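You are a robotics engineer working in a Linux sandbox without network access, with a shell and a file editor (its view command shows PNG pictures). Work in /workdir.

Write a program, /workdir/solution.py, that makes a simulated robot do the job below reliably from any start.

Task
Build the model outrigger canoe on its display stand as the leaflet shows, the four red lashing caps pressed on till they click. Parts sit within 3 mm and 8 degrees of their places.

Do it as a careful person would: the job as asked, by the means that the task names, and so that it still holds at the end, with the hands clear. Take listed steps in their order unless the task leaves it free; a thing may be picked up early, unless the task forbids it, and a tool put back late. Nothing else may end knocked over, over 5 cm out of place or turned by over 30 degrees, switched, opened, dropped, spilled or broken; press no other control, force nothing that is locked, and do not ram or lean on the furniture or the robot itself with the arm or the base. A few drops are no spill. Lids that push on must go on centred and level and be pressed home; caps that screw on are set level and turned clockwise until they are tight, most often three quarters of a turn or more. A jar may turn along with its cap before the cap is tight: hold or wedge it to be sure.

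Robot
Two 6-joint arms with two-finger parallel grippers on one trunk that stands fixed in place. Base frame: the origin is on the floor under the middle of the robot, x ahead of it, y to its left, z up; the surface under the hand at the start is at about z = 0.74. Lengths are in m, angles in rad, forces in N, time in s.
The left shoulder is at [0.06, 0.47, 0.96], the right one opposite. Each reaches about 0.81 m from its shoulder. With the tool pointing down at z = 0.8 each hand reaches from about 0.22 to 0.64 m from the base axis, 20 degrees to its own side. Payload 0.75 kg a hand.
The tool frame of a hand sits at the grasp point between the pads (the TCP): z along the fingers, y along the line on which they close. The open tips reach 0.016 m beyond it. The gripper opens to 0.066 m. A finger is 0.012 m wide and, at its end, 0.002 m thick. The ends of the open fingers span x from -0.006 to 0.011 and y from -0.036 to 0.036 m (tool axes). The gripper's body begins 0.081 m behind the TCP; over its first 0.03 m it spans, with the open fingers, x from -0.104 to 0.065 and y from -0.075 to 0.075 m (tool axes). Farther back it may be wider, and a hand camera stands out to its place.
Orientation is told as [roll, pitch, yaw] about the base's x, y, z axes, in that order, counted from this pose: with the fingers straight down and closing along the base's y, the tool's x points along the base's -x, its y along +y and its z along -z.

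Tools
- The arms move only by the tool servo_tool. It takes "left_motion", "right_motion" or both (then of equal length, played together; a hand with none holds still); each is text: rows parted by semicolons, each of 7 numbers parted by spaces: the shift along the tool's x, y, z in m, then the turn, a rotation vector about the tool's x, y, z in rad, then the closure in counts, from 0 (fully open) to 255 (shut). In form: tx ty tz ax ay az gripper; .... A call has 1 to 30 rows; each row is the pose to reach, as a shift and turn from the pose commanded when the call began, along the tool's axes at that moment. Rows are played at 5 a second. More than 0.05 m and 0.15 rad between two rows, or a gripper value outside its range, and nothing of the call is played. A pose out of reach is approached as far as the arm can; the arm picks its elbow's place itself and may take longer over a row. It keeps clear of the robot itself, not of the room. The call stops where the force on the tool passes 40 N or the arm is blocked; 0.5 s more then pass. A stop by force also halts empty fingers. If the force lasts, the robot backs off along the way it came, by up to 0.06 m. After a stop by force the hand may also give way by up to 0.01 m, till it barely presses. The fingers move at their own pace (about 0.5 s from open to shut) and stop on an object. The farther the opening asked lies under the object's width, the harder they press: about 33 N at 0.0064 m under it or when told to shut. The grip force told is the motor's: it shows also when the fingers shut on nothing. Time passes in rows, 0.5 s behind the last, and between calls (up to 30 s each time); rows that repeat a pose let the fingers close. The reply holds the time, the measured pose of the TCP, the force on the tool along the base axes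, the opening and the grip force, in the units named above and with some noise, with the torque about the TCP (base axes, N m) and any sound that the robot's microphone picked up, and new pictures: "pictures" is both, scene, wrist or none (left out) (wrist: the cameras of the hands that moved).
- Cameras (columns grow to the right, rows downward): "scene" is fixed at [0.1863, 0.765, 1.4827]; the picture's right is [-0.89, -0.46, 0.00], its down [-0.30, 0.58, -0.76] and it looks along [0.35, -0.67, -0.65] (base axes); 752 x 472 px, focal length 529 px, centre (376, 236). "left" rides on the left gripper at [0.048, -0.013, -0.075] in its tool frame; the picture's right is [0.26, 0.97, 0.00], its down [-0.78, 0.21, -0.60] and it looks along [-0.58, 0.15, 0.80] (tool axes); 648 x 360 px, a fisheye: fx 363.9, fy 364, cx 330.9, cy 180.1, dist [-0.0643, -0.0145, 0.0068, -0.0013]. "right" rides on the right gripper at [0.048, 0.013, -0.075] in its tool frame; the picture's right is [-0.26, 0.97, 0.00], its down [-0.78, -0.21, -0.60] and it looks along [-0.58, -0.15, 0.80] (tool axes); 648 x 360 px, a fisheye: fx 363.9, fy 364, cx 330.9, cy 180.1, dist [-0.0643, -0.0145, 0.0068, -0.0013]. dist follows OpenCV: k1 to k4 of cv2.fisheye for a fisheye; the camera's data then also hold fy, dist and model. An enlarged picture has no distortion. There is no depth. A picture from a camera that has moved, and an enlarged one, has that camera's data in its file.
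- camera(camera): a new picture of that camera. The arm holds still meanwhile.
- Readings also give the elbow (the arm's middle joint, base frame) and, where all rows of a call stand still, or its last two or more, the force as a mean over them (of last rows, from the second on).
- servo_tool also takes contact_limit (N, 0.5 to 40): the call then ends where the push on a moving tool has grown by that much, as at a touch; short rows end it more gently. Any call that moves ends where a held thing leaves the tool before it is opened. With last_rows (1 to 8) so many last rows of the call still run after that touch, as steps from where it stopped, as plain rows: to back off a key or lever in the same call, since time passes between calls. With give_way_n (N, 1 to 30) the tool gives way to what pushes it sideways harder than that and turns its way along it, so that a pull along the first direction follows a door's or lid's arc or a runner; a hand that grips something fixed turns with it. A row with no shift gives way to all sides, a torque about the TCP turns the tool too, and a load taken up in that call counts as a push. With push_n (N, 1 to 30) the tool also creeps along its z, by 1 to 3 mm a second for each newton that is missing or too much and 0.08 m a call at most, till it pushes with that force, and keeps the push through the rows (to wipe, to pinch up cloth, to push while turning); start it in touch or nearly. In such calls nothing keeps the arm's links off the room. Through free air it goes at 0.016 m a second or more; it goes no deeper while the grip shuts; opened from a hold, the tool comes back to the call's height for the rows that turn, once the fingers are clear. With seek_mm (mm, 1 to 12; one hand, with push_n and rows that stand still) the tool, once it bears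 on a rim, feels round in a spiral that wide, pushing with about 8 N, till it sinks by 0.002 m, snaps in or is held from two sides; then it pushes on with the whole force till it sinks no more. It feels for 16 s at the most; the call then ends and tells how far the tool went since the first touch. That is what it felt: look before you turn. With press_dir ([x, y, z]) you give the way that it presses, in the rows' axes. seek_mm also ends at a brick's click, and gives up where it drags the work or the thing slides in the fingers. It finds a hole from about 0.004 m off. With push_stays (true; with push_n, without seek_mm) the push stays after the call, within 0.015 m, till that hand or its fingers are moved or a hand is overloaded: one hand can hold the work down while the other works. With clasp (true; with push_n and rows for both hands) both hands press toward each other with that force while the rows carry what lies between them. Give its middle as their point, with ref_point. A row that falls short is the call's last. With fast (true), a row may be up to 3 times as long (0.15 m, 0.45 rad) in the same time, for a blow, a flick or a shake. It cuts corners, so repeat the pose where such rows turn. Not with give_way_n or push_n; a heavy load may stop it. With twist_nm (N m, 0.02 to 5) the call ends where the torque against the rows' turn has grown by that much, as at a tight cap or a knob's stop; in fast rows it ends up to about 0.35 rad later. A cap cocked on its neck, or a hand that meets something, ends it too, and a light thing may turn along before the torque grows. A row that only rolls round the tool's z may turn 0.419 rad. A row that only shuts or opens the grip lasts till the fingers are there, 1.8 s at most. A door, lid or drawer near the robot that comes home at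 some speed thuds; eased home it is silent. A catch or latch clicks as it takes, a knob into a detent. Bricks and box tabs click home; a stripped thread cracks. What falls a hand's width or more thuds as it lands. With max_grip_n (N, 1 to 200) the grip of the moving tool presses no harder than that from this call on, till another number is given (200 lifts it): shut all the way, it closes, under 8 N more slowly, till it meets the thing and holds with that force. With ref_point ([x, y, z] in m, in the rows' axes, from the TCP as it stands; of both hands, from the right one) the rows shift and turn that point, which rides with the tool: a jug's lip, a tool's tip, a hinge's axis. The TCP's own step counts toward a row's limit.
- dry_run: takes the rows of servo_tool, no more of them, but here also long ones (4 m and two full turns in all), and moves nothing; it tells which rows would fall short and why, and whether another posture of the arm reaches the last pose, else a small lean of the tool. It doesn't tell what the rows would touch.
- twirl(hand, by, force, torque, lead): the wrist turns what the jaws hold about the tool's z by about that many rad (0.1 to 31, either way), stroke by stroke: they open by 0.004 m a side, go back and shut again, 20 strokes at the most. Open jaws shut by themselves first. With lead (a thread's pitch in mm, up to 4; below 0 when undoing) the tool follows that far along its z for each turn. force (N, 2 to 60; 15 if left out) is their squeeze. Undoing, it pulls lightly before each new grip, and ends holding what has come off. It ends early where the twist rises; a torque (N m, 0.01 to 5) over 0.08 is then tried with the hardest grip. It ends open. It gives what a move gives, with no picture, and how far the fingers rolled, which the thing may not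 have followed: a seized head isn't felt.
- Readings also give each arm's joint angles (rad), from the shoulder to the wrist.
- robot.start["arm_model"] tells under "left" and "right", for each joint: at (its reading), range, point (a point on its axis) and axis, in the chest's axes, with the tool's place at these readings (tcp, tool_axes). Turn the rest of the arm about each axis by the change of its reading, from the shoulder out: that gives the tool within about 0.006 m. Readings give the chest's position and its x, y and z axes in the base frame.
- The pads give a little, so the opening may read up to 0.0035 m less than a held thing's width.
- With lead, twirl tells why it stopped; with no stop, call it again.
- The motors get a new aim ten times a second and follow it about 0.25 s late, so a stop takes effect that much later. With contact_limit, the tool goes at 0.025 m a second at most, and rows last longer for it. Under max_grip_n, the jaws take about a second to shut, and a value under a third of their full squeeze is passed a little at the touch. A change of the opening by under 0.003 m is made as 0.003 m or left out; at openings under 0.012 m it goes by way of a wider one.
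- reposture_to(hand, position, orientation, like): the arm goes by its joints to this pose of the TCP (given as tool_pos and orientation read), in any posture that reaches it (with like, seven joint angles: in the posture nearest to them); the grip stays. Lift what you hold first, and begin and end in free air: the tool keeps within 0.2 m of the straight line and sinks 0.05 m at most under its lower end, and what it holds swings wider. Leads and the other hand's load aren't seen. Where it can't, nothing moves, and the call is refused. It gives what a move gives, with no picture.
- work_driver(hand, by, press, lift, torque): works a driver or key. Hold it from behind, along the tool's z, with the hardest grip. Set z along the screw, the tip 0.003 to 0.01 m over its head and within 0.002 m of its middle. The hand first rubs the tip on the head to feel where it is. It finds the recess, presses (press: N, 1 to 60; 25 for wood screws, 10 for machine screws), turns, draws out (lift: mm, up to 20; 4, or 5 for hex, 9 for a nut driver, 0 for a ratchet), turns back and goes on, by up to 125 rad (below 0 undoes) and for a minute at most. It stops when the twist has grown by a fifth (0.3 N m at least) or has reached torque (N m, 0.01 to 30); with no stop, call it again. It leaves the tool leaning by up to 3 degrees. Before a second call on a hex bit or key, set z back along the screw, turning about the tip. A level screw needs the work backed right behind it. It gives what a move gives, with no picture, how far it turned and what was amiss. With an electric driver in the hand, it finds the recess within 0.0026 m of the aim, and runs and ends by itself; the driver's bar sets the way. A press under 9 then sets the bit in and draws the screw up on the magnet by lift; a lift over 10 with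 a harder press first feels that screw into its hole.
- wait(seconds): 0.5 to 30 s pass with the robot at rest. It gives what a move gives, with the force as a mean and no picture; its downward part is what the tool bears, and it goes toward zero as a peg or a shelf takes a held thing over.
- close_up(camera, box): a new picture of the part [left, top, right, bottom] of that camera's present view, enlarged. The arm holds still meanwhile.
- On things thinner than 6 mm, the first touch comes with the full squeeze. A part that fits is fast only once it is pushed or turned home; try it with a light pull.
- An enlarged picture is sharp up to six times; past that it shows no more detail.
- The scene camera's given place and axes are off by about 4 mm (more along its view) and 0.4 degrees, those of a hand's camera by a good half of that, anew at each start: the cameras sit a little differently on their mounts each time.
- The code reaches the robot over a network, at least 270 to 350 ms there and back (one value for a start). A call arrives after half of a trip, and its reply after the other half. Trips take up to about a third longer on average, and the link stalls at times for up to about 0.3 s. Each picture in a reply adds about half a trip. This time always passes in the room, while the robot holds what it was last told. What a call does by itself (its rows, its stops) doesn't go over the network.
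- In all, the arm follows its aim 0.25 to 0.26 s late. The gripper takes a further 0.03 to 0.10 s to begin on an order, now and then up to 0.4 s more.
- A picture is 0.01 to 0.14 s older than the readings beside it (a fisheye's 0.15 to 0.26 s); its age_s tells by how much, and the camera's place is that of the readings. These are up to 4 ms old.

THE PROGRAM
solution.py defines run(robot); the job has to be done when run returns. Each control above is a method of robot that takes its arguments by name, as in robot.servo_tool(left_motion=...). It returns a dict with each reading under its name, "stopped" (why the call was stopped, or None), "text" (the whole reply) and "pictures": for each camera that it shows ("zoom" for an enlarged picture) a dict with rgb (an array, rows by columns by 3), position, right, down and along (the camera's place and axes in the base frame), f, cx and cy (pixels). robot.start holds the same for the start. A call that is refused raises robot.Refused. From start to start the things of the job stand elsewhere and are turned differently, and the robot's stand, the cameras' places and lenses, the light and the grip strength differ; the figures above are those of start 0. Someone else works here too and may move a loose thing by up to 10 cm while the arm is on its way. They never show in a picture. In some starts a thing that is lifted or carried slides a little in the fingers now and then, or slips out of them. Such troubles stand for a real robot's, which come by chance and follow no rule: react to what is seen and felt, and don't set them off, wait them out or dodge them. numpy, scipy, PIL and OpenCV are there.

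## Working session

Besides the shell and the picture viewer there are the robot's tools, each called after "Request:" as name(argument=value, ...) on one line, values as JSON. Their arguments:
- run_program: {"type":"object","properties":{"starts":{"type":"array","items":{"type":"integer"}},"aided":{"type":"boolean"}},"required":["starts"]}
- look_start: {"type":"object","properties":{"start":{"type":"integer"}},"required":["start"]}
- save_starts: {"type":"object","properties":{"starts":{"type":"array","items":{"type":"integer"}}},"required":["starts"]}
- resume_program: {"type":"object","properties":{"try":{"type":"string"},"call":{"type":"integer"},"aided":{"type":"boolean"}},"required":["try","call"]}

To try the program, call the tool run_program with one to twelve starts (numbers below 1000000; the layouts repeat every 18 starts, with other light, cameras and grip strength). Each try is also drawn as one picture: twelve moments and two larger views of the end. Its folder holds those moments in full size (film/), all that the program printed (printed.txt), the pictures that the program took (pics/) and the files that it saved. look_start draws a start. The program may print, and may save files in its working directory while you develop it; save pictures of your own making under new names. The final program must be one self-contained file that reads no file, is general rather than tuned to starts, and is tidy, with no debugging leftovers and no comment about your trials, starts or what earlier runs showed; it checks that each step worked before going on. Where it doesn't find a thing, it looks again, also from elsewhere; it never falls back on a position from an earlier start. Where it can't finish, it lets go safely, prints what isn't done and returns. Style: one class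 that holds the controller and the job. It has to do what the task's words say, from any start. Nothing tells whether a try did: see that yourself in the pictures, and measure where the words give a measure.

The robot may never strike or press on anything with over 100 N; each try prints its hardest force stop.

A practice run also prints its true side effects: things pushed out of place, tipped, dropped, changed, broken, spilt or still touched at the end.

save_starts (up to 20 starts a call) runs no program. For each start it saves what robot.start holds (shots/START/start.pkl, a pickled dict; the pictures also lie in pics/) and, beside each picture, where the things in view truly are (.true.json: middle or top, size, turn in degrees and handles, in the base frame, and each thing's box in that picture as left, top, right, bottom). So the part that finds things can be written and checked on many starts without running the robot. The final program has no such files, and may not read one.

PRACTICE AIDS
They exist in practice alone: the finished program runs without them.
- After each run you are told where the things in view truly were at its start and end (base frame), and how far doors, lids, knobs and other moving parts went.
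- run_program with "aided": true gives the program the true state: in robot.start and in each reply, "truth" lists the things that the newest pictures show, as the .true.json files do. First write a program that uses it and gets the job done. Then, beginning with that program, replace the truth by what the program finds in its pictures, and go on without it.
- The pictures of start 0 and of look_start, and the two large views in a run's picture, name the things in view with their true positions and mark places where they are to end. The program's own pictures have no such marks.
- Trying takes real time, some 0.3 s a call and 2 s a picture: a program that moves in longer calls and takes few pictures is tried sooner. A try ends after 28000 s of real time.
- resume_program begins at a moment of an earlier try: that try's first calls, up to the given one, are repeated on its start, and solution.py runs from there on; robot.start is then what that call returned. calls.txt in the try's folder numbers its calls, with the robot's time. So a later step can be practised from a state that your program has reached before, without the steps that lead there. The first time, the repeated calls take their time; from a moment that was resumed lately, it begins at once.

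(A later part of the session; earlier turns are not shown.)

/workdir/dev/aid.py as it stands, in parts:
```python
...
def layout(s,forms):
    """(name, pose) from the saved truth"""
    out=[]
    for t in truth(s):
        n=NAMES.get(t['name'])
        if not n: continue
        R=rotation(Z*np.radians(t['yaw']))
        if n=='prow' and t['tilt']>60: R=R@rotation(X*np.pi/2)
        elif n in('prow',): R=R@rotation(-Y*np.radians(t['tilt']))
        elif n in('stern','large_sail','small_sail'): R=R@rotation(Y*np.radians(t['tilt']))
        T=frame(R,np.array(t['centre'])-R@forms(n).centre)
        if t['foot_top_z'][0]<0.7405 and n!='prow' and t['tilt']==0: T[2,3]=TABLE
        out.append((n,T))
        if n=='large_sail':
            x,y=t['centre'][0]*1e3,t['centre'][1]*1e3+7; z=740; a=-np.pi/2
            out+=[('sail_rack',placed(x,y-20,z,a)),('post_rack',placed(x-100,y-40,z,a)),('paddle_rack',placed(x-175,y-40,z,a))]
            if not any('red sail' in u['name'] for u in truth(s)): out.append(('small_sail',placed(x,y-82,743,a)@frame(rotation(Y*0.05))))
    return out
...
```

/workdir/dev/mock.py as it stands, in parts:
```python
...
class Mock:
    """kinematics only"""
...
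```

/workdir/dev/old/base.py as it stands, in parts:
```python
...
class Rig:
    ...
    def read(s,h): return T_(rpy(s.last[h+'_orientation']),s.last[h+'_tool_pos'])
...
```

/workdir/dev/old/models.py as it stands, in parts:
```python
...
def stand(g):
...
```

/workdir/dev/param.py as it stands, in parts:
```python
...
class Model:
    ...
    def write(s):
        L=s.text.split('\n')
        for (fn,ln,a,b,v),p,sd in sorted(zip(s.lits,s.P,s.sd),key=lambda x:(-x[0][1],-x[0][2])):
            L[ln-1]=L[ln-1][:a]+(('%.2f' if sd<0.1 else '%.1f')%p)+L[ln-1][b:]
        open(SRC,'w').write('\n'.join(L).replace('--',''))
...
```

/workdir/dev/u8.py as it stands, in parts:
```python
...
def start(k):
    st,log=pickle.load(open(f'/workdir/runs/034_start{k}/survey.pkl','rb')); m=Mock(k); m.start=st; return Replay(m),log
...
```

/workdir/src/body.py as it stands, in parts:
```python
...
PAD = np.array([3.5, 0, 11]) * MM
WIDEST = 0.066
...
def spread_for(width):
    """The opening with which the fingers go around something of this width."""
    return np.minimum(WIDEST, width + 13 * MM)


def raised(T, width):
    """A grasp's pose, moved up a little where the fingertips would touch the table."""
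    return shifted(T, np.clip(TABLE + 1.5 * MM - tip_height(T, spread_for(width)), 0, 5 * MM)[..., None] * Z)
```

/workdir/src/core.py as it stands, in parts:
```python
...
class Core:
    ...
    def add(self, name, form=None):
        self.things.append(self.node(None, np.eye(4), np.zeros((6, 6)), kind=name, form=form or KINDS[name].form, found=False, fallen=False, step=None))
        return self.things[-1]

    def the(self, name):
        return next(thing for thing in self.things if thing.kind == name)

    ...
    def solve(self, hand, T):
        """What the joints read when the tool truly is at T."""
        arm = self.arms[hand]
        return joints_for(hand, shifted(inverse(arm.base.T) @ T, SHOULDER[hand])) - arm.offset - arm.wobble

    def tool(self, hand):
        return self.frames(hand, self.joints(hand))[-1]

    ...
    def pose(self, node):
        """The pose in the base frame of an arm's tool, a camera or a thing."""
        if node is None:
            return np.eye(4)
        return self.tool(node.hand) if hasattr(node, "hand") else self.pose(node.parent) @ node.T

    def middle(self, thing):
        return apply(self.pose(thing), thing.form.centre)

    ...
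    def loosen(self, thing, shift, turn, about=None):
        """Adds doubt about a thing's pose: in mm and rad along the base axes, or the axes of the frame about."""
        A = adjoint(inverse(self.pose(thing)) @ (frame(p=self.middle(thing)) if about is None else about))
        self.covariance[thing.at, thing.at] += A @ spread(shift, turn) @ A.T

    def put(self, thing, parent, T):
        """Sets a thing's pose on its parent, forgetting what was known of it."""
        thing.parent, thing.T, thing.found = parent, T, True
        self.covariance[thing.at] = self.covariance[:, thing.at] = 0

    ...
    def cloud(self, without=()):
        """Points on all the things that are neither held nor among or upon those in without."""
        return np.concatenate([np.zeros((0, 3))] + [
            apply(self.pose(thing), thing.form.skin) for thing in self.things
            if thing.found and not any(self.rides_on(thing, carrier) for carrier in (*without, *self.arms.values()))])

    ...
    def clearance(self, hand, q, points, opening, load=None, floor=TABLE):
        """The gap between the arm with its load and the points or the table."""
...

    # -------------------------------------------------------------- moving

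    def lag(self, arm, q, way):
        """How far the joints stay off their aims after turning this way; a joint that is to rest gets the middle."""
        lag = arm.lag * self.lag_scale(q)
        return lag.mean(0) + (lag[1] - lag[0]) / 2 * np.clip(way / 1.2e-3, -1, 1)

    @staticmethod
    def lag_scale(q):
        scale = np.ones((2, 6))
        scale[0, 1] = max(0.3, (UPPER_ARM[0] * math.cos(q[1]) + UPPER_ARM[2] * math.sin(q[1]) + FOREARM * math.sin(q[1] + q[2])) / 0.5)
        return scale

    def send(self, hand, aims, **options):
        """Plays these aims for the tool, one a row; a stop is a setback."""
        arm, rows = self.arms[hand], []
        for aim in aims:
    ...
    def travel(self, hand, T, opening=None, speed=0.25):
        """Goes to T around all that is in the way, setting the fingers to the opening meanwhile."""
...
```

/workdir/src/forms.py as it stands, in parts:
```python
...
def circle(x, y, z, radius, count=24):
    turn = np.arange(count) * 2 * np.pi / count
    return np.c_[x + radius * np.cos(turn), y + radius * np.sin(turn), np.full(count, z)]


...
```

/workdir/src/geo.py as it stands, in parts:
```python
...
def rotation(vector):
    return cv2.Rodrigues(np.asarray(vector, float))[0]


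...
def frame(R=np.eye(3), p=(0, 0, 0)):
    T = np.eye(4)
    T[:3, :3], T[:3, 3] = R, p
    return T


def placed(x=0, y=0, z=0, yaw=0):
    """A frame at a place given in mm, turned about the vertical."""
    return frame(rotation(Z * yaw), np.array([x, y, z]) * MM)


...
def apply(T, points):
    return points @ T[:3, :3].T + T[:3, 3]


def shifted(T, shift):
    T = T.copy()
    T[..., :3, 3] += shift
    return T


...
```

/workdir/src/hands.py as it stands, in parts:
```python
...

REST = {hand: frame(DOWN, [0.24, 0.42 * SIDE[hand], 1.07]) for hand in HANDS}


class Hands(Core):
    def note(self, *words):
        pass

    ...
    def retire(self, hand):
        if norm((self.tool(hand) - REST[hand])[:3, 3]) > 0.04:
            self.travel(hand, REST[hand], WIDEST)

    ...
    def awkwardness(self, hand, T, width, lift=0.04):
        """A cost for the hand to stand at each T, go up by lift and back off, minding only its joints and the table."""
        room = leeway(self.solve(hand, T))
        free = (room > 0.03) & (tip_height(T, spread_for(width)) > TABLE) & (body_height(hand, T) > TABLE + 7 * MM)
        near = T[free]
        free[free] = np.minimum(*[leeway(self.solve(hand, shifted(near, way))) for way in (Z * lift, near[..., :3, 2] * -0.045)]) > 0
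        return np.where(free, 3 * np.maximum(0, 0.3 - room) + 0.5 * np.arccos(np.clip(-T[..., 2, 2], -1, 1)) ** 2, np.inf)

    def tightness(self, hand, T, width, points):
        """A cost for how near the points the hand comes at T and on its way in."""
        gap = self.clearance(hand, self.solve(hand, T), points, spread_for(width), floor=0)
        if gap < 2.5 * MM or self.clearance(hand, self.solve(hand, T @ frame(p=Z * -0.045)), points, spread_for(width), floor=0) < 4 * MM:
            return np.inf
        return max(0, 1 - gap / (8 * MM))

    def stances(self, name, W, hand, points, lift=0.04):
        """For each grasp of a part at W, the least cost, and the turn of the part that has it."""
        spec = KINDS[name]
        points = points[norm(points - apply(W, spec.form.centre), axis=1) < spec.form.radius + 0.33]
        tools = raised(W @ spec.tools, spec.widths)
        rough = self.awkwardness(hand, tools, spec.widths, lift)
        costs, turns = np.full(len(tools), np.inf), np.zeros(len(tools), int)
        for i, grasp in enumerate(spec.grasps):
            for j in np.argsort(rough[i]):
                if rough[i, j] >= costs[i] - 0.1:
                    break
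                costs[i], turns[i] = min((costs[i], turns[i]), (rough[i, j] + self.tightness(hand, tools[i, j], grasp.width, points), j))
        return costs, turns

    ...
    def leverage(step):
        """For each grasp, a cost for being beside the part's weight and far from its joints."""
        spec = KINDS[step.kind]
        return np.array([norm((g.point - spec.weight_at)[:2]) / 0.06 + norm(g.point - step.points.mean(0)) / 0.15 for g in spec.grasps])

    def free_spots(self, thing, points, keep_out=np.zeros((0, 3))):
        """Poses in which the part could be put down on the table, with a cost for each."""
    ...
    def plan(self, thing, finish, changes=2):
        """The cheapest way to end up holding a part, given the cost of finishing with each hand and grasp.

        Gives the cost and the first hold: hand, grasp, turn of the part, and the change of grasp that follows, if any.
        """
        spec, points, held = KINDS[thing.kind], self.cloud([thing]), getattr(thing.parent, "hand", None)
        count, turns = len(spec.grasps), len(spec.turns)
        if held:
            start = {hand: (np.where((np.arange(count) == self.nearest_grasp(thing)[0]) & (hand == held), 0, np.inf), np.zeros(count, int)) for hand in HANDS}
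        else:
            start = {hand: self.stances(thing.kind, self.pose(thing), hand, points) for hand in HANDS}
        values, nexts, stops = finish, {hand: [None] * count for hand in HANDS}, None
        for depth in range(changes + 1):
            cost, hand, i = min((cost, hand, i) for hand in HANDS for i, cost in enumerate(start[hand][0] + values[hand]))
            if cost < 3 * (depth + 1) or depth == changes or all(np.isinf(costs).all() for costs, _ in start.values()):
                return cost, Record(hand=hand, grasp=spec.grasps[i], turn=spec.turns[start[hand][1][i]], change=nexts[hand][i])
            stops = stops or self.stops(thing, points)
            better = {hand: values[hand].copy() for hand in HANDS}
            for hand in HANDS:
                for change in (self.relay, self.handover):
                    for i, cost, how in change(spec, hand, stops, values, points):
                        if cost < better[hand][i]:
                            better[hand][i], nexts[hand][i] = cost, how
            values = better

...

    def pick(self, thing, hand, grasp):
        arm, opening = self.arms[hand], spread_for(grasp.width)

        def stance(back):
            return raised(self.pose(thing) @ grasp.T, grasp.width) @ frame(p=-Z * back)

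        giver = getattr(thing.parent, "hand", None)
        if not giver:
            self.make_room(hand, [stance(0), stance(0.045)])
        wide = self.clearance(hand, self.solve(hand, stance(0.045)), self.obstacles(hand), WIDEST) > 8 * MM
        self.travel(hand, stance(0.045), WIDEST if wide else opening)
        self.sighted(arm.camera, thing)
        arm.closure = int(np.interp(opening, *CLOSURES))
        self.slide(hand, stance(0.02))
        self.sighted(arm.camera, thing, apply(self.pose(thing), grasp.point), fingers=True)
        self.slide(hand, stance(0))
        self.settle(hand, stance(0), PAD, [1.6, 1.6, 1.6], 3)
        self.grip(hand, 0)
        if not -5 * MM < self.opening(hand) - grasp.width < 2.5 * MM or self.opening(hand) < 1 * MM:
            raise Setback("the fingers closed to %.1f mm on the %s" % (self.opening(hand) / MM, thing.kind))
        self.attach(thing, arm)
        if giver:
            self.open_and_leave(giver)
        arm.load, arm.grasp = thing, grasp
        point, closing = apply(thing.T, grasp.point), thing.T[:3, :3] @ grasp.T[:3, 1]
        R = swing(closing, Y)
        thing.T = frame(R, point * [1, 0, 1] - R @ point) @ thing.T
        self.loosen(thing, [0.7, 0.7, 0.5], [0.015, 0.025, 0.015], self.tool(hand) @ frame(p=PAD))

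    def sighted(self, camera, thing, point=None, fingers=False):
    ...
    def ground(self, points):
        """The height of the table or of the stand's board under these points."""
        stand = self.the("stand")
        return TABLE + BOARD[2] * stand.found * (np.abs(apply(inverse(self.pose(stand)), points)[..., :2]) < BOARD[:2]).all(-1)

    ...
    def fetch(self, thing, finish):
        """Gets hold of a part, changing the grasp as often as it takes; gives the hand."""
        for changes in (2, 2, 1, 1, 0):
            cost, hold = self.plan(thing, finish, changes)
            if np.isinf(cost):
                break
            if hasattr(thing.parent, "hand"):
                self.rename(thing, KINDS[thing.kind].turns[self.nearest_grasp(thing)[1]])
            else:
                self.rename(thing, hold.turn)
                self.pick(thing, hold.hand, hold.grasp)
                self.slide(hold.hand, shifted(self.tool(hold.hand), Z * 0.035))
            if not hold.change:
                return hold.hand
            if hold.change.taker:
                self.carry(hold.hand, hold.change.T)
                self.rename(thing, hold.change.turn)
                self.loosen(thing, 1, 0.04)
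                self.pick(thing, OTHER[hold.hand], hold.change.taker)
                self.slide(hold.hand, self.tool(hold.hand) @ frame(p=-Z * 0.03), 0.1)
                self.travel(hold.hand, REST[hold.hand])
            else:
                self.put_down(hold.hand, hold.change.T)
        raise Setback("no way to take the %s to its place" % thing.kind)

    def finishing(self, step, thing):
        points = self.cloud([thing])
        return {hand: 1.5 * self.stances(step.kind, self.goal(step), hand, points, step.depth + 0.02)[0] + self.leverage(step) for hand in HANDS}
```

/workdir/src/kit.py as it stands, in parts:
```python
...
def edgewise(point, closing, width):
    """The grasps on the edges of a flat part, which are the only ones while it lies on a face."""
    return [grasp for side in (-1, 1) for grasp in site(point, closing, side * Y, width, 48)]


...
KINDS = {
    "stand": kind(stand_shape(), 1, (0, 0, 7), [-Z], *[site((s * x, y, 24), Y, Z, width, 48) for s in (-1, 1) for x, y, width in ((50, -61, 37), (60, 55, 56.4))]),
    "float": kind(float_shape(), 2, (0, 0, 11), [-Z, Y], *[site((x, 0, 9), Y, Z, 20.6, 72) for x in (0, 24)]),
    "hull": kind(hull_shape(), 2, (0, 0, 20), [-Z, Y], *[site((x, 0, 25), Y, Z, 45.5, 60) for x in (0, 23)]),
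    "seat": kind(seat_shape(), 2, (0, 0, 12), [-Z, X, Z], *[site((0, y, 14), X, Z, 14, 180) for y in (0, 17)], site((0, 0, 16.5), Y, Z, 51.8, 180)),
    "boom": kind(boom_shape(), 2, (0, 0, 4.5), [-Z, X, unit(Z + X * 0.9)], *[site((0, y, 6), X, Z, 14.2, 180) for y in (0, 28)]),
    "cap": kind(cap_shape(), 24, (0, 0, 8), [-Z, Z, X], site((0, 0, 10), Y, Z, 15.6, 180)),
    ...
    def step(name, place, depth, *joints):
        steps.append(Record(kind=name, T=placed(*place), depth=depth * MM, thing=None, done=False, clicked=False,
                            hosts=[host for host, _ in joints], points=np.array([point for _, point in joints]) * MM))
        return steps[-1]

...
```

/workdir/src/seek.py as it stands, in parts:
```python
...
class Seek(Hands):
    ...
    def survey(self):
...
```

View /workdir/v/a.png

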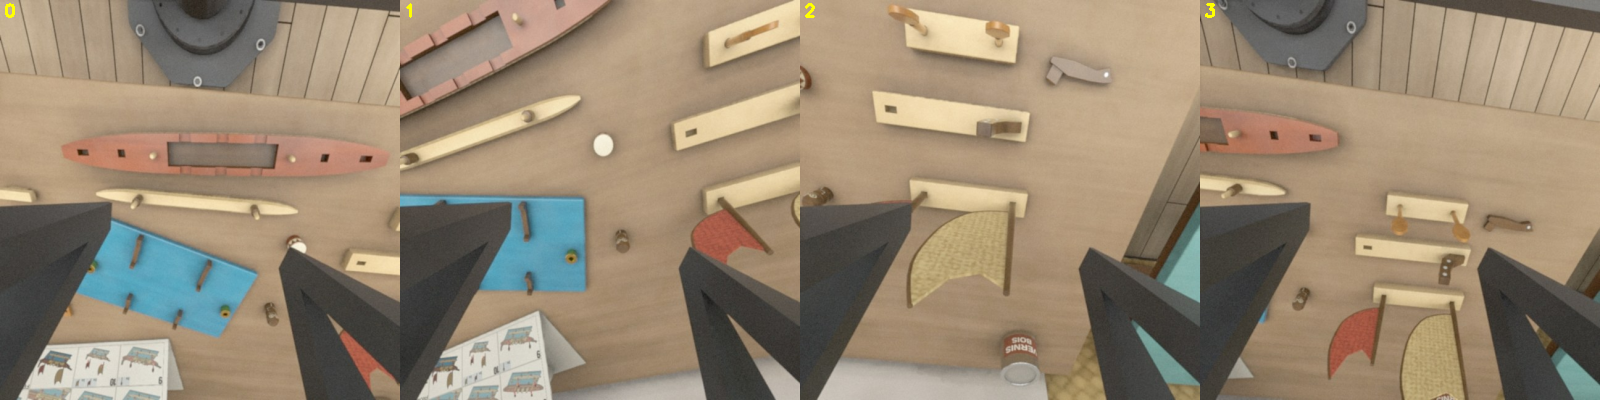

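View /workdir/v/a.png

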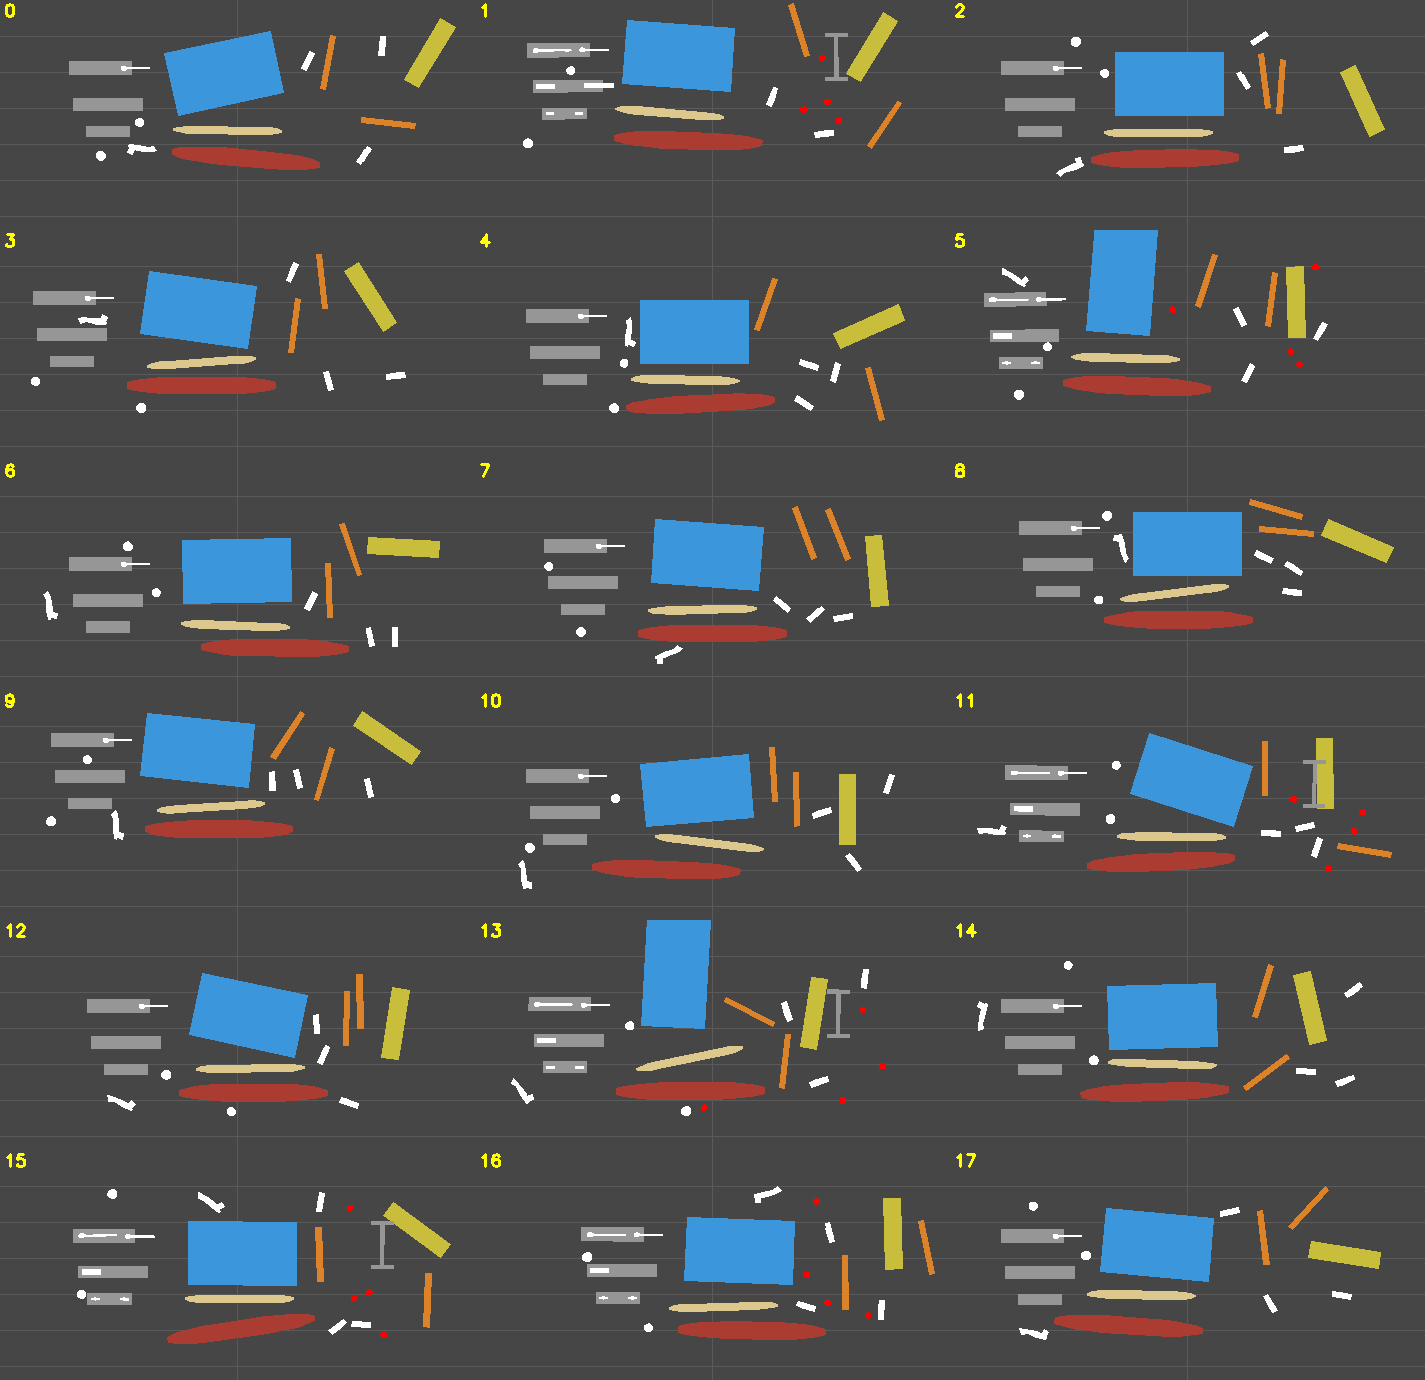

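```bash
cd /workdir/dev; cat > u9.py <<'E'
from mock import *
from hands import *
b=Hands(Mock(4)); 
for st in b.steps: st.thing=b.add(st.kind)
def costs(W):
    out=[]
    for st in b.steps: st.thing.found=False
    b.put(b.steps[0].thing,None,W)
    for st in b.steps[1:]:
        f=b.finishing(st,st.thing); out.append(min(v.min() for v in f.values())-b.leverage(st).min()); b.put(st.thing,None,W@st.T)
    return np.array(out)
for yaw in (-90,90,0,180,-60):
  for x,y in ((370,30),(430,30),(490,30),(430,120),(430,-80)):
    c=costs(placed(x,y,740,np.radians(yaw))); print(yaw,x,y,' '.join('%.1f'%v for v in c))
E
python u9.py; grep -h -A14 "cap" ../runs/029_start4/printed.txt | grep -E "down|hover|rel" | head -8 | cut -c1-150; grep -h -E "snap|^\[[0-9]+ [0-9]+s\] (left|right) [0-9]+ " ../runs/028_start4/printed.txt | head -8 | cut -c1-120
```

```text
-90 370 30 0.0 0.0 0.0 0.0 0.0 0.0 0.0 0.0 0.0 0.0 0.0 0.4 0.2 0.0 0.2 0.0 0.0 0.0 0.6 0.4
-90 430 30 0.0 0.3 0.3 0.1 0.0 0.0 0.0 0.2 0.0 0.0 0.0 0.4 0.2 0.0 0.2 0.0 0.0 0.0 0.6 0.4
-90 490 30 0.0 1.1 1.2 1.0 0.5 0.1 0.0 0.5 0.3 0.0 0.0 0.6 0.2 0.1 0.2 0.1 0.0 0.0 0.6 0.8
-90 430 120 0.0 0.0 0.0 0.0 0.0 0.0 0.0 0.4 0.0 0.0 0.0 0.4 0.2 0.0 0.2 0.1 0.0 0.0 0.6 0.7
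-90 430 -80 0.0 0.0 0.0 0.0 0.1 0.0 0.1 0.0 0.5 0.0 0.0 0.4 0.2 0.0 0.2 0.0 0.0 0.0 0.6 0.4
90 370 30 0.0 0.0 0.0 0.0 0.0 0.0 0.0 0.0 0.0 0.0 0.0 0.4 0.2 0.0 0.2 0.0 0.0 0.0 0.4 0.4
90 430 30 0.4 0.0 0.0 0.0 0.0 0.0 0.0 0.0 0.0 0.0 0.3 0.4 0.2 0.0 0.2 0.0 0.0 0.0 0.4 0.4
90 490 30 1.4 0.0 0.0 0.0 0.0 0.0 0.1 0.0 0.0 0.4 0.5 0.6 0.3 0.0 0.2 0.0 0.0 0.0 0.4 0.4
90 430 120 0.0 0.0 0.0 0.0 0.0 0.0 0.0 0.0 0.0 0.0 0.4 0.4 0.2 0.0 0.2 0.0 0.0 0.1 0.4 0.4
90 430 -80 0.1 0.0 0.0 0.0 0.0 0.1 0.0 0.0 0.0 0.5 0.0 0.4 0.2 0.0 0.2 0.0 0.0 0.0 0.4 0.4
0 370 30 0.0 0.0 0.0 0.0 0.0 0.1 0.0 0.0 0.0 0.1 0.0 0.4 0.2 0.0 0.2 0.4 0.5 0.0 0.6 0.4
0 430 30 0.1 0.0 0.0 0.0 0.0 0.5 0.0 0.3 0.0 0.5 0.0 0.4 0.2 0.0 0.2 1.0 1.2 0.0 0.5 0.4
0 490 30 0.4 0.0 0.1 0.0 0.0 2.0 0.0 0.6 0.0 0.9 0.0 0.6 0.2 0.1 0.2 3.0 inf 0.0 0.4 1.5
0 430 120 0.0 0.0 0.0 0.0 0.0 0.0 0.0 0.0 0.0 0.4 0.0 0.4 0.2 0.0 0.2 0.3 0.4 0.0 0.4 0.4
0 430 -80 0.0 0.0 0.2 0.0 0.0 0.1 0.0 0.5 0.0 0.0 0.0 0.4 0.2 0.0 0.2 2.4 0.4 0.0 0.6 1.2
180 370 30 0.0 0.0 0.0 0.0 0.0 0.0 0.0 0.0 0.1 0.0 0.0 0.4 0.2 0.0 2.0 0.0 0.0 0.4 0.4 0.4
180 430 30 0.0 0.0 0.0 0.0 0.2 0.0 0.4 0.0 0.6 0.0 0.2 0.4 0.2 0.0 inf 0.0 0.0 1.3 1.2 0.4
180 490 30 0.0 0.4 0.1 0.3 0.7 0.0 1.6 0.0 1.1 0.0 0.6 0.6 0.3 0.0 inf 0.0 0.0 inf inf 0.4
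180 430 120 0.0 0.0 0.0 0.0 0.0 0.0 0.0 0.0 0.4 0.0 0.0 0.4 0.2 0.0 inf 0.0 0.0 0.3 inf 0.4
180 430 -80 0.1 0.0 0.0 0.0 0.0 0.0 0.1 0.0 0.0 0.0 0.6 0.4 0.2 0.0 1.3 0.0 0.0 0.5 0.4 0.4
-60 370 30 0.0 0.0 0.0 0.0 0.0 0.0 0.0 0.3 0.0 0.0 0.0 0.4 0.2 0.0 0.2 0.4 0.0 0.0 0.4 1.0
-60 430 30 0.0 0.0 0.1 0.0 0.0 0.0 0.0 0.5 0.0 0.0 0.0 0.4 0.2 0.0 0.2 1.6 0.3 0.0 0.4 inf
-60 490 30 0.4 0.2 0.5 0.1 0.0 0.1 0.0 0.9 0.0 0.1 0.0 0.6 0.2 0.1 0.2 0.8 inf 0.0 0.7 inf
-60 430 120 0.0 0.0 0.0 0.0 0.0 0.3 0.0 0.5 0.0 0.1 0.0 0.4 0.2 0.0 0.2 1.1 0.4 0.0 0.4 0.6
-60 430 -80 0.0 0.5 0.4 0.4 0.1 0.0 0.0 0.2 0.4 0.0 0.0 0.4 0.2 0.0 0.2 0.2 0.0 0.0 0.7 0.4
[413 683s] left 3 [ 1.9 -0.7  2. ] [8.0, -5.5, 13.3]
[414 684s] right 3 [ 0.3 -0.   3.1] [14.2, 13.8, 17.2]
[415 685s] left 8 [ 1.9 -0.9  1.7] [10.9, -7.5, 17.3]
[416 686s] right 8 [-0.  -0.1  3.1] [5.9, 6.4, 19.5]
   !! 417 servo_tool {'heard': 'snap'}
[417 687s] left 13 [1.1 0.6 1.2] [15.1, -13.4, 20.1]
   !! 418 servo_tool {'heard': 'snap'}
[418 688s] right 13 [-0.4 -0.4  2.5] [10.8, 11.3, 24.9]
```

```bash
cd /workdir; for r in 024 025 026 027 028; do grep -h -E "down|letgo|rel " runs/${r}_start4/printed.txt 2>/dev/null | cut -c1-110 | tail -7; echo $r; done | tail -22
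```

```text
[316 519s]    left [0.536 0.826] rel [-0.2  0.2 11.2 -1.8 -0.3  0.4]
024
[312 516s]   down -1.8 [ 0.1  0.2 -0.9  0.1  0.2 -0. ] [2.0, 0.6, 10.2]
[313 516s]    right [0.78  0.825] rel [-0.2  0.5 -0.3  0.2  0.3  0.1]
[314 516s]    left [0.746 0.817] rel [-0.2  0.5 -0.4  0.2  0.4 -0. ]
[317 520s]    right [0.816 0.791] rel [-0.1  0.1  0.5 -0.3  0.5  0.1]
[318 520s]    left [0.793 0.84 ] rel [-0.2 -0.1 -0.1 -0.   0.3  0.1]
[337 557s]    right [0.262 0.56 ] rel [-0.3 -0.4 -0.2 -0.2  0.2  0. ]
[338 557s]    left [  nan 0.437] rel [-0.3 -0.4 -0.2 -0.2  0.2  0. ]
025
[338 570s]    right [0.197 0.363] rel [-1.4  3.2 -0.2 -0.2 -0.2  1.6]
[339 570s]    left [0.346 0.588] rel [-1.6  3.4 -0.  -0.5 -0.3  2. ]
026
[393 645s]    left [0.61  0.652] rel [-0.1  0.4 15.1 -0.1  0.4 -0.3]
[395 649s]   down 6.2 [ 0.4 -0.8  4.2  0.1  0.1 -0. ] [1.9, 7.7, 5.0]
[396 650s]   down 2.2 [ 1.  -0.2  0.9 -0.4 -0.1 -0.1] [-7.0, -19.2, 4.1]
[397 650s]    right [0.809 0.823] rel [ 0.6 -0.2  1.3 -0.4  0.2 -0.1]
[398 650s]    left [0.686 0.646] rel [ 0.6 -0.2  0.4 -0.5  0.1 -0.1]
[401 654s]    right [0.777 0.756] rel [-0.   0.   0.7  0.2  0.3 -0.1]
[402 654s]    left [0.667 0.683] rel [ 0.   0.1  0.2 -0.1  0.  -0.7]
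027
028
```

```bash
cd /workdir/dev; sed -i "s/        if b.verbose: print(\*a)/        if not isinstance(a[0],str): return\n        if b.verbose: print(*a)/" t20.py; export OMP_NUM_THREADS=1 OPENBLAS_NUM_THREADS=1; (python t20.py 0,1,2,3,4,6,7,8,9 & python t20.py 10,11,12,13,14,15,16,17; wait) 2>&1 | sed 's/SETBACK//g; s/drag //g' | cut -c1-260 | tail -30
```

```text
0 45s sim 968 [404.  36.] -90 undone 0 3.94 -> 1.59|1.58 -> 0.01|seat 2.96 relay|boom 2.56 handover|prow 5.29 handover|prow 3.05 handover|stern 3.30 handover|small_sail 4.29 handover
10 49s sim 922 [385.  43.] -90 undone 0 2.56 -> 0.55|boom 2.76 handover|prow 5.64 handover|prow 3.11 handover
1 13s sim 61 [543.  29.] -90 undone 19 3.59 -> 2.51|2.51 -> 1.42|1.42 -> 1.41| no way to take the hull to its place|1.42 -> 1.43|1.42 -> 1.44
11 11s sim 20 [511. -16.] 90 undone 20 3.82 -> 2.15|2.15 -> 2.11| no way to take the float to its place|2.15 -> 2.14|2.15 -> 2.16|2.15 -> 2.15
2 25s sim 614 [386.  34.] -90 undone 7 3.07 -> 1.76|1.74 -> 0.49|seat 2.73 relay|boom 2.86 handover| no way to take the drum to its place
3 7s sim 174 [389.  91.] -90 undone 16 4.02 -> 1.94|1.94 -> 0.81| no way to take the seat to its place
12 44s sim 959 [386.   2.] -90 undone 0 3.31 -> 1.09|1.08 -> 0.59|prow 5.49 handover|prow 3.09 handover|stern 3.22 handover|small_sail 3.91 handover
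4 27s sim 688 [447.  50.] -90 undone 6 2.26 -> 1.32|1.07 -> 0.73|seat 3.83 relay|boom 3.48 relay|cap 2.66 relay| no way to take the prow to its place
6 29s sim 541 [409.  22.] -90 undone 7 1.84 -> 0.40|boom 5.38 relay| no way to take the drum to its place
13 50s sim 987 [397.  34.] 90 undone 0 9.81 -> 7.00|6.45 -> inf|park ['boom', 'tiki']|6.45 -> 1.94|park ['tiki']|6.45 -> 0.21|boom 2.54 handover|prow 3.68 handover|large_sail 3.40 handover
7 46s sim 945 [410.  20.] -90 undone 0 2.75 -> 1.07|1.07 -> 0.41|boom 3.10 relay|prow 5.65 handover|prow 3.05 handover|stern 3.21 handover|small_sail 3.85 handover
14 63s sim 967 [388.  19.] -90 undone 0 2.68 -> 1.18|1.18 -> 0.04|boom 4.72 relay|boom 2.60 handover|prow 5.33 handover|prow 3.08 handover|stern 3.22 handover|small_sail 3.86 handover
8 26s sim 632 [481. -10.] -90 undone 7 2.69 -> 1.45|1.26 -> 1.49|seat 4.55 relay|boom 3.13 handover| no way to take the drum to its place
9 26s sim 211 [462.  75.] -90 undone 17 3.60 -> 1.64|1.56 -> 1.64|1.56 -> inf|park ['seat']|1.56 -> 0.16|seat 8.11 relay| no way to take the seat to its place|seat 6.76 handover
15 28s sim 665 [384.  23.] -90 undone 7 2.20 -> 1.12|1.12 -> 0.06|seat 3.39 relay|boom 2.60 handover| no way to take the drum to its place
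16 27s sim 608 [390. -69.] -90 undone 6 2.76 -> 0.88| no way to take the prow to its place
17 6s sim 155 [443.  -1.] -90 undone 16 2.99 -> 0.98| no way to take the seat to its place
```

```bash
cd /workdir/dev; cat > u10.py <<'E'
import sys; sys.argv=['x','99']
exec(open('/workdir/dev/t20.py').read().split('ims=[]')[0])
for k,name in ((2,'drum'),(6,'drum'),(8,'drum'),(15,'drum'),(14,'drum'),(17,'drum'),(4,'prow'),(5,'prow'),(3,'prow'),(8,'prow'),(1,'tiki'),(9,'tiki'),(15,'tiki')):
    m=M(k); m.width=dict.fromkeys(HANDS,0); b=Dry(m); b.k=k; b.survey(); t=b.the(name); spec=KINDS[name]; h='left'
    tools=raised(b.pose(t)@spec.tools,spec.widths); aw=b.awkwardness(h,tools,spec.widths); best=[]
    for i,j in zip(*np.nonzero(np.isfinite(aw))):
        g={}
        for o in b.things:
            if o is not t and o.found and o.kind not in('hull','float','stand'): g[o.kind]=min(b.clearance(h,b.solve(h,tools[i,j]@frame(p=Z*z)),apply(b.pose(o),o.form.skin),spread_for(spec.widths[i,0]),floor=0) for z in(0,-0.045))
        o=sorted(g,key=g.get); best.append((round(g[o[0]]*1e3),o[0],round(g[o[1]]*1e3),o[1],tools[i,j][:3,2].round(2).tolist()))
    print(k,name,(b.middle(t)[:2]*1e3).round(),len(best),max(best,default=0),max(best,key=lambda x:x[2],default=[0]*4)[:4])
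E
python u10.py
```

```text
2 drum [684. 310.] 62 (-19, 'small_sail', -14, 'tiki', [0.63, 0.39, -0.67]) (-21, 'small_sail', 27, 'tiki')
6 drum [560. 305.] 278 (-5, 'small_sail', 0, 'large_sail', [-0.18, 0.1, -0.98]) (-16, 'large_sail', 9, 'sail_rack')
8 drum [645. 224.] 76 (3, 'small_sail', 7, 'prow', [0.67, 0.33, -0.67]) (-9, 'small_sail', 30, 'prow')
15 drum [678. 348.] 92 (-5, 'large_sail', 11, 'small_sail', [0.29, 0.29, -0.91]) (-34, 'large_sail', 30, 'post_rack')
14 drum [410. 261.] 340 (30, 'sail_rack', 30, 'paddle_rack', [-0.15, 0.14, -0.98]) (7, 'paddle', 30, 'paddle_rack')
17 drum [507. 282.] 312 (23, 'small_sail', 26, 'post_rack', [-0.1, 0.58, -0.81]) (21, 'post_rack', 30, 'sail_rack')
4 prow [515. 229.] 19 (24, 'tiki', 29, 'small_sail', [0.41, 0.03, -0.91]) (-4, 'tiki', 30, 'post_rack')
5 prow [671. 480.] 9 (-21, 'large_sail', 1, 'small_sail', [0.17, 0.37, -0.91]) (-21, 'large_sail', 1, 'small_sail')
3 prow [551. 402.] 29 (-4, 'small_sail', -4, 'post_rack', [0.08, 0.58, -0.81]) (-21, 'small_sail', 4, 'post_rack')
8 prow [555. 184.] 19 (30, 'sail_rack', 30, 'paddle_rack', [0.73, 0.14, -0.67]) (21, 'small_sail', 30, 'paddle_rack')
1 tiki [604. 393.] 120 (13, 'stern', 13, 'small_sail', [0.34, 0.22, -0.91]) (5, 'stern', 20, 'post_rack')
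9 tiki [606. 417.] 124 (6, 'stern', 7, 'small_sail', [0.37, 0.45, -0.81]) (-5, 'stern', 14, 'post_rack')
15 tiki [399. 434.] 159 (19, 'paddle_rack', 22, 'post_rack', [-0.14, -0.57, -0.81]) (16, 'paddle_rack', 23, 'paddle')
```

```bash
cd /workdir/src && python - <<'E'
s=open('kit.py').read()
s=s.replace("side * Y, width, 48)]","side * Y, width, 60)]").replace("for y in (0, 28)]),","for y in (0, 28, 52)]),")
open('kit.py','w').write(s)
s=open('body.py').read()
s+='''

def skewed(T, width, askew):
    """A grasp's pose turned about the vertical, and the width it has to span: the fingers turn the part as they close."""
    R, pad = rotation(Z * askew), T[..., :3, :3] @ PAD + T[..., :3, 3]
    return shifted(frame(R) @ T, pad - pad @ R.T), width / math.cos(askew) + 0.022 * abs(math.tan(askew))
'''
open('body.py','w').write(s)
s=open('hands.py').read()
s=s.replace("def stances(self, name, W, hand, points, lift=0.04):","def stances(self, name, W, hand, points, lift=0.04, askew=0):")
s=s.replace('''        tools = raised(W @ spec.tools, spec.widths)
        rough = self.awkwardness(hand, tools, spec.widths, lift)
''','''        tools, widths = skewed(W @ spec.tools, spec.widths, askew)
        tools = raised(tools, widths)
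        rough = self.awkwardness(hand, tools, widths, lift) + np.where(widths > WIDEST - 6 * MM, np.inf, 0)
''').replace('''        for i, grasp in enumerate(spec.grasps):
            for j in np.argsort(rough[i]):''','''        for i, width in enumerate(widths[:, 0]):
            for j in np.argsort(rough[i]):''').replace("self.tightness(hand, tools[i, j], grasp.width, points), j))","self.tightness(hand, tools[i, j], width, points), j))")
s=s.replace('''    @staticmethod
    def leverage(''','''    def access(self, thing, without=()):
        """The cost of taking up a part, and how far askew the fingers have to come for it."""
        points = self.cloud([thing, *without])
        for askew in (0,) if thing.kind not in ("seat", "boom", "prow") or thing.parent else (0, 0.35, -0.35, 0.7, -0.7):
            cost = min(self.stances(thing.kind, self.pose(thing), hand, points, askew=askew)[0].min() for hand in HANDS) + 3 * abs(askew)
            if np.isfinite(cost):
                return cost, askew
        return np.inf, 0

    @staticmethod
    def leverage(''')
s=s.replace('''            start = {hand: self.stances(thing.kind, self.pose(thing), hand, points) for hand in HANDS}
''','''            start = {hand: self.stances(thing.kind, self.pose(thing), hand, points, askew=askew) for hand in HANDS}
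''').replace('''        count, turns = len(spec.grasps), len(spec.turns)
        if held:''','''        count, askew = len(spec.grasps), 0 if held else self.access(thing)[1]
        if held:''').replace("change=nexts[hand][i])","change=nexts[hand][i], askew=askew)")
s=s.replace("if cost < 3 * (depth + 1) or depth == changes or all(np.isinf(costs).all() for costs, _ in start.values()):","if cost < 3 * (depth + 1) or depth == changes or all(np.isinf(costs).all() for costs in values.values()):")
s=s.replace('''    def pick(self, thing, hand, grasp):
        arm, opening = self.arms[hand], spread_for(grasp.width)

        def stance(back):
            return raised(self.pose(thing) @ grasp.T, grasp.width) @ frame(p=-Z * back)
''','''    def pick(self, thing, hand, grasp, askew=0):
        arm, opening = self.arms[hand], spread_for(skewed(grasp.T, grasp.width, askew)[1])

        def stance(back):
            return raised(*skewed(self.pose(thing) @ grasp.T, grasp.width, askew)) @ frame(p=-Z * back)
''')
s=s.replace('''        self.loosen(thing, [0.7, 0.7, 0.5], [0.015, 0.025, 0.015], self.tool(hand) @ frame(p=PAD))
''','''        self.loosen(thing, np.add([0.7, 0.7, 0.5], 4 * abs(askew)), [0.015, 0.025, 0.015], self.tool(hand) @ frame(p=PAD))
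''')
s=s.replace('''        for changes in (2, 2, 1, 1, 0):
''','''        for changes in (3, 2, 2, 1, 1, 0):
            if not hasattr(thing.parent, "hand"):
                self.uncover(thing)
''').replace("self.pick(thing, hold.hand, hold.grasp)","self.pick(thing, hold.hand, hold.grasp, hold.askew)")
s=s.replace('''    def finishing(self''','''    def uncover(self, thing):
        """Puts aside the loose parts that keep the hands from a thing."""
        while np.isinf(self.access(thing)[0]):
            loose = sorted((other for other in self.loose() if other is not thing and not other.blocked),
                           key=lambda other: norm(self.middle(other) - self.middle(thing)) - other.form.radius)[:5]
            for count in (1, 2, 3):
                cost, group = min([(self.access(thing, group)[0] + sum(other.form.radius for other in group) / 0.06, group)
                                   for group in itertools.combinations(loose, count)], key=lambda option: option[0], default=(np.inf, ()))
                if np.isfinite(cost):
                    break
            else:
                raise Unreachable("no way to take the %s" % thing.kind)
            thing.blocked, middle = True, self.middle(thing)
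            try:
                self.park(min(group, key=lambda other: self.access(other)[0]), middle + circle(0, 0, 0, 70) * MM)
            finally:
                thing.blocked = False

    def loose(self):
        return [thing for thing in self.things if thing.found and thing.parent is None and KINDS[thing.kind].grasps and thing.kind != "stand"]

    def park(self, thing, keep_out):
        """Moves a part to a free spot of the table."""
        self.note("park", thing.kind)
        spec = KINDS[thing.kind]
        spots, costs = self.free_spots(thing, self.cloud([thing]), keep_out)
        tools = raised(spots[np.argsort(costs)[:80], None, None] @ spec.tools, spec.widths)
        finish = {hand: np.sort(self.awkwardness(hand, tools, spec.widths).min(2), 0)[:3].sum(0) / 3 for hand in HANDS}
        self.set_aside(self.fetch(thing, finish), keep_out)

    def finishing(self''')
s=s.replace('''            self.travel(hand, REST[hand], WIDEST)''','''            self.travel(hand, REST[hand], None if self.arms[hand].load else WIDEST)''')
open('hands.py','w').write(s)
s=open('core.py').read()
s=s.replace("fallen=False, step=None","fallen=False, blocked=False, step=None")
s=s.replace('''class Unreachable(Setback):
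    """No grasp takes a part from where it is to its place."""


''','')
open('core.py','w').write(s)
s=open('hands.py').read().replace('Unreachable','Setback'); open('hands.py','w').write(s)
s=open('job.py').read()
s=s.replace("moves = self.random.uniform([0.38 - W[0, 3], -0.1, -0.1], [0, 0.1, 1.3]","moves = self.random.uniform([0.38 - W[0, 3], -0.12, -0.1], [0, 0.12, 1.3]")
s=s.replace("for hand in HANDS}\n        for i in np.argsort(costs):","for hand in HANDS if not self.arms[hand].load}\n        for i in np.argsort(costs):").replace("options = [(cost, hand, j) for hand in HANDS for","options = [(cost, hand, j) for hand in starts for")
a=s.index("                loose = [thing for thing in self.things if thing.found and thing.parent is None"); b=s.index("                best, path")
s=s[:a]+"                loose = [thing for thing in self.loose() if self.ground(self.middle(thing)) == TABLE]\n"+s[b:]
a=s.index('                    self.note("park"'); b=s.index("                    continue\n")
s=s[:a]+'''                    self.park(min(blocks, key=lambda thing: self.access(thing)[0]),
                              np.concatenate([apply(W, stand.form.skin[::4] * [1.4, 1.1, 1]) for W in path]))
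'''+s[b:]
s=s.replace("key=lambda thing: min(self.stances(thing.kind, self.pose(thing), hand, self.cloud([thing]))[0].min() for hand in HANDS))","key=lambda thing: self.access(thing)[0])")
s=s.replace('''        if thing.parent is None and step.kind in ("float", "hull"):
            self.bring_stand(lambda: min(costs.min() for costs in self.finishing(step, thing).values()) < 1.5)
''','''        if step.kind in ("float", "hull") and thing.parent is not self.the("stand"):
            self.make_way(step)
''')
s=s.replace('''    # -------------------------------------------------------------- the job
''','''    def make_way(self, step):
        """Brings the cradles for the float or the hull within reach; if the part itself is in the way, a hand holds it up meanwhile."""
        def cost():
            return min(costs.min() for costs in self.finishing(step, step.thing).values())

        self.bring_stand(lambda: cost() < 1.5)
        if cost() > 2.2 and step.thing.parent is None:
            hand = HANDS[int(self.middle(self.the("stand"))[1] > 0)]
            self.retire(self.fetch(step.thing, {side: self.leverage(step) + (side != hand) for side in HANDS}))
            self.bring_stand(lambda: cost() < 1)

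    # -------------------------------------------------------------- the job
''')
open('job.py','w').write(s)
E
cd ../dev; sed -i 's/def pick(b,th,hand,g): b.robot.width\[hand\]=g.width; super().pick(th,hand,g)/def pick(b,th,hand,g,a=0): b.robot.width[hand]=g.width; a and b.out.append("askew %s %.1f"%(th.kind,a)); super().pick(th,hand,g,a)/; s/ or str(a\[0\]).startswith(.drag.) or/ or/' t20.py;  export OMP_NUM_THREADS=1 OPENBLAS_NUM_THREADS=1; (python t20.py 1,2,3,4,5,6 & python t20.py 8,9,11,15,16,17; wait) 2>&1 | sed 's/SETBACK//g; s/handover/H/g; s/relay/R/g' | cut -c1-300 | tail -30
```

```text
1 35s sim 244 [459.  25.] -90 undone 16 seat 3.52 R| no way to take the seat to its place
8 68s sim 1182 [481. -11.] -90 undone 0 seat 4.61 R|boom 3.03 H|park small_sail|park large_sail|drum 2.18 H|drum 2.22 H|prow 6.44 H|askew prow 0.7|prow 3.08 H|stern 3.23 H|paddle 3.66 H|large_sail 3.58 H| no free way for the left hand|large_sail 3.61 H|small_sail 5.57 H|small_sail 3.36 H
2 67s sim 1046 [386.  32.] -90 undone 0 seat 2.70 R|boom 2.88 H|park small_sail|park large_sail|drum 2.17 H|drum 2.19 H|prow 5.38 H|prow 3.06 H|stern 3.25 H|large_sail 3.57 H| no free way for the left hand|large_sail 3.54 H|large_sail 3.53 H|large_sail 3.59 H|small_sail 4.53 H
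3 17s sim 183 [499.  36.] -90 undone 16 seat 3.58 R| no way to take the seat
9 68s sim 487 [460.  73.] -90 undone 12 park seat| no way to take the seat to its place|seat 4.74 R|seat 7.59 R|seat 4.43 R|boom 5.99 R|askew boom 0.7|boom 2.49 H| no way to take the cap to its place
11 11s sim 58 [459.  21.] 90 undone 20  no way to take the float to its place
4 51s sim 942 [389.  16.] -90 undone 0 boom 5.17 R|prow 5.36 H|prow 3.08 H|stern 3.62 H|small_sail 3.90 H
15 39s sim 698 [385.  20.] -90 undone 6 seat 3.35 R|park large_sail|drum 2.17 H| no way to take the prow
16 39s sim 630 [390. -68.] -90 undone 6  no way to take the prow
5 65s sim 1136 [402.  91.] -93 undone 0 park cap|hull 3.00 R|seat 4.18 R|boom 3.83 H|askew boom 0.7| no way to take the cap to its place|cap 3.62 R|park large_sail|prow 2.17 H|prow 6.32 H|askew prow -0.3|prow 3.09 H|large_sail 3.60 H
17 62s sim 1049 [385.  27.] -90 undone 0 boom 2.52 H|park large_sail|tiki 2.17 H|prow 6.16 H|prow 3.30 H|stern 3.25 H|large_sail 3.61 H| no free way for the left hand|large_sail 3.56 H|small_sail 3.86 H
6 64s sim 1022 [409.  26.] -90 undone 0 boom 4.22 R|park small_sail|drum 2.28 H|prow 5.27 H|prow 3.05 H|stern 3.23 H|small_sail 5.71 H|small_sail 3.18 H
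```

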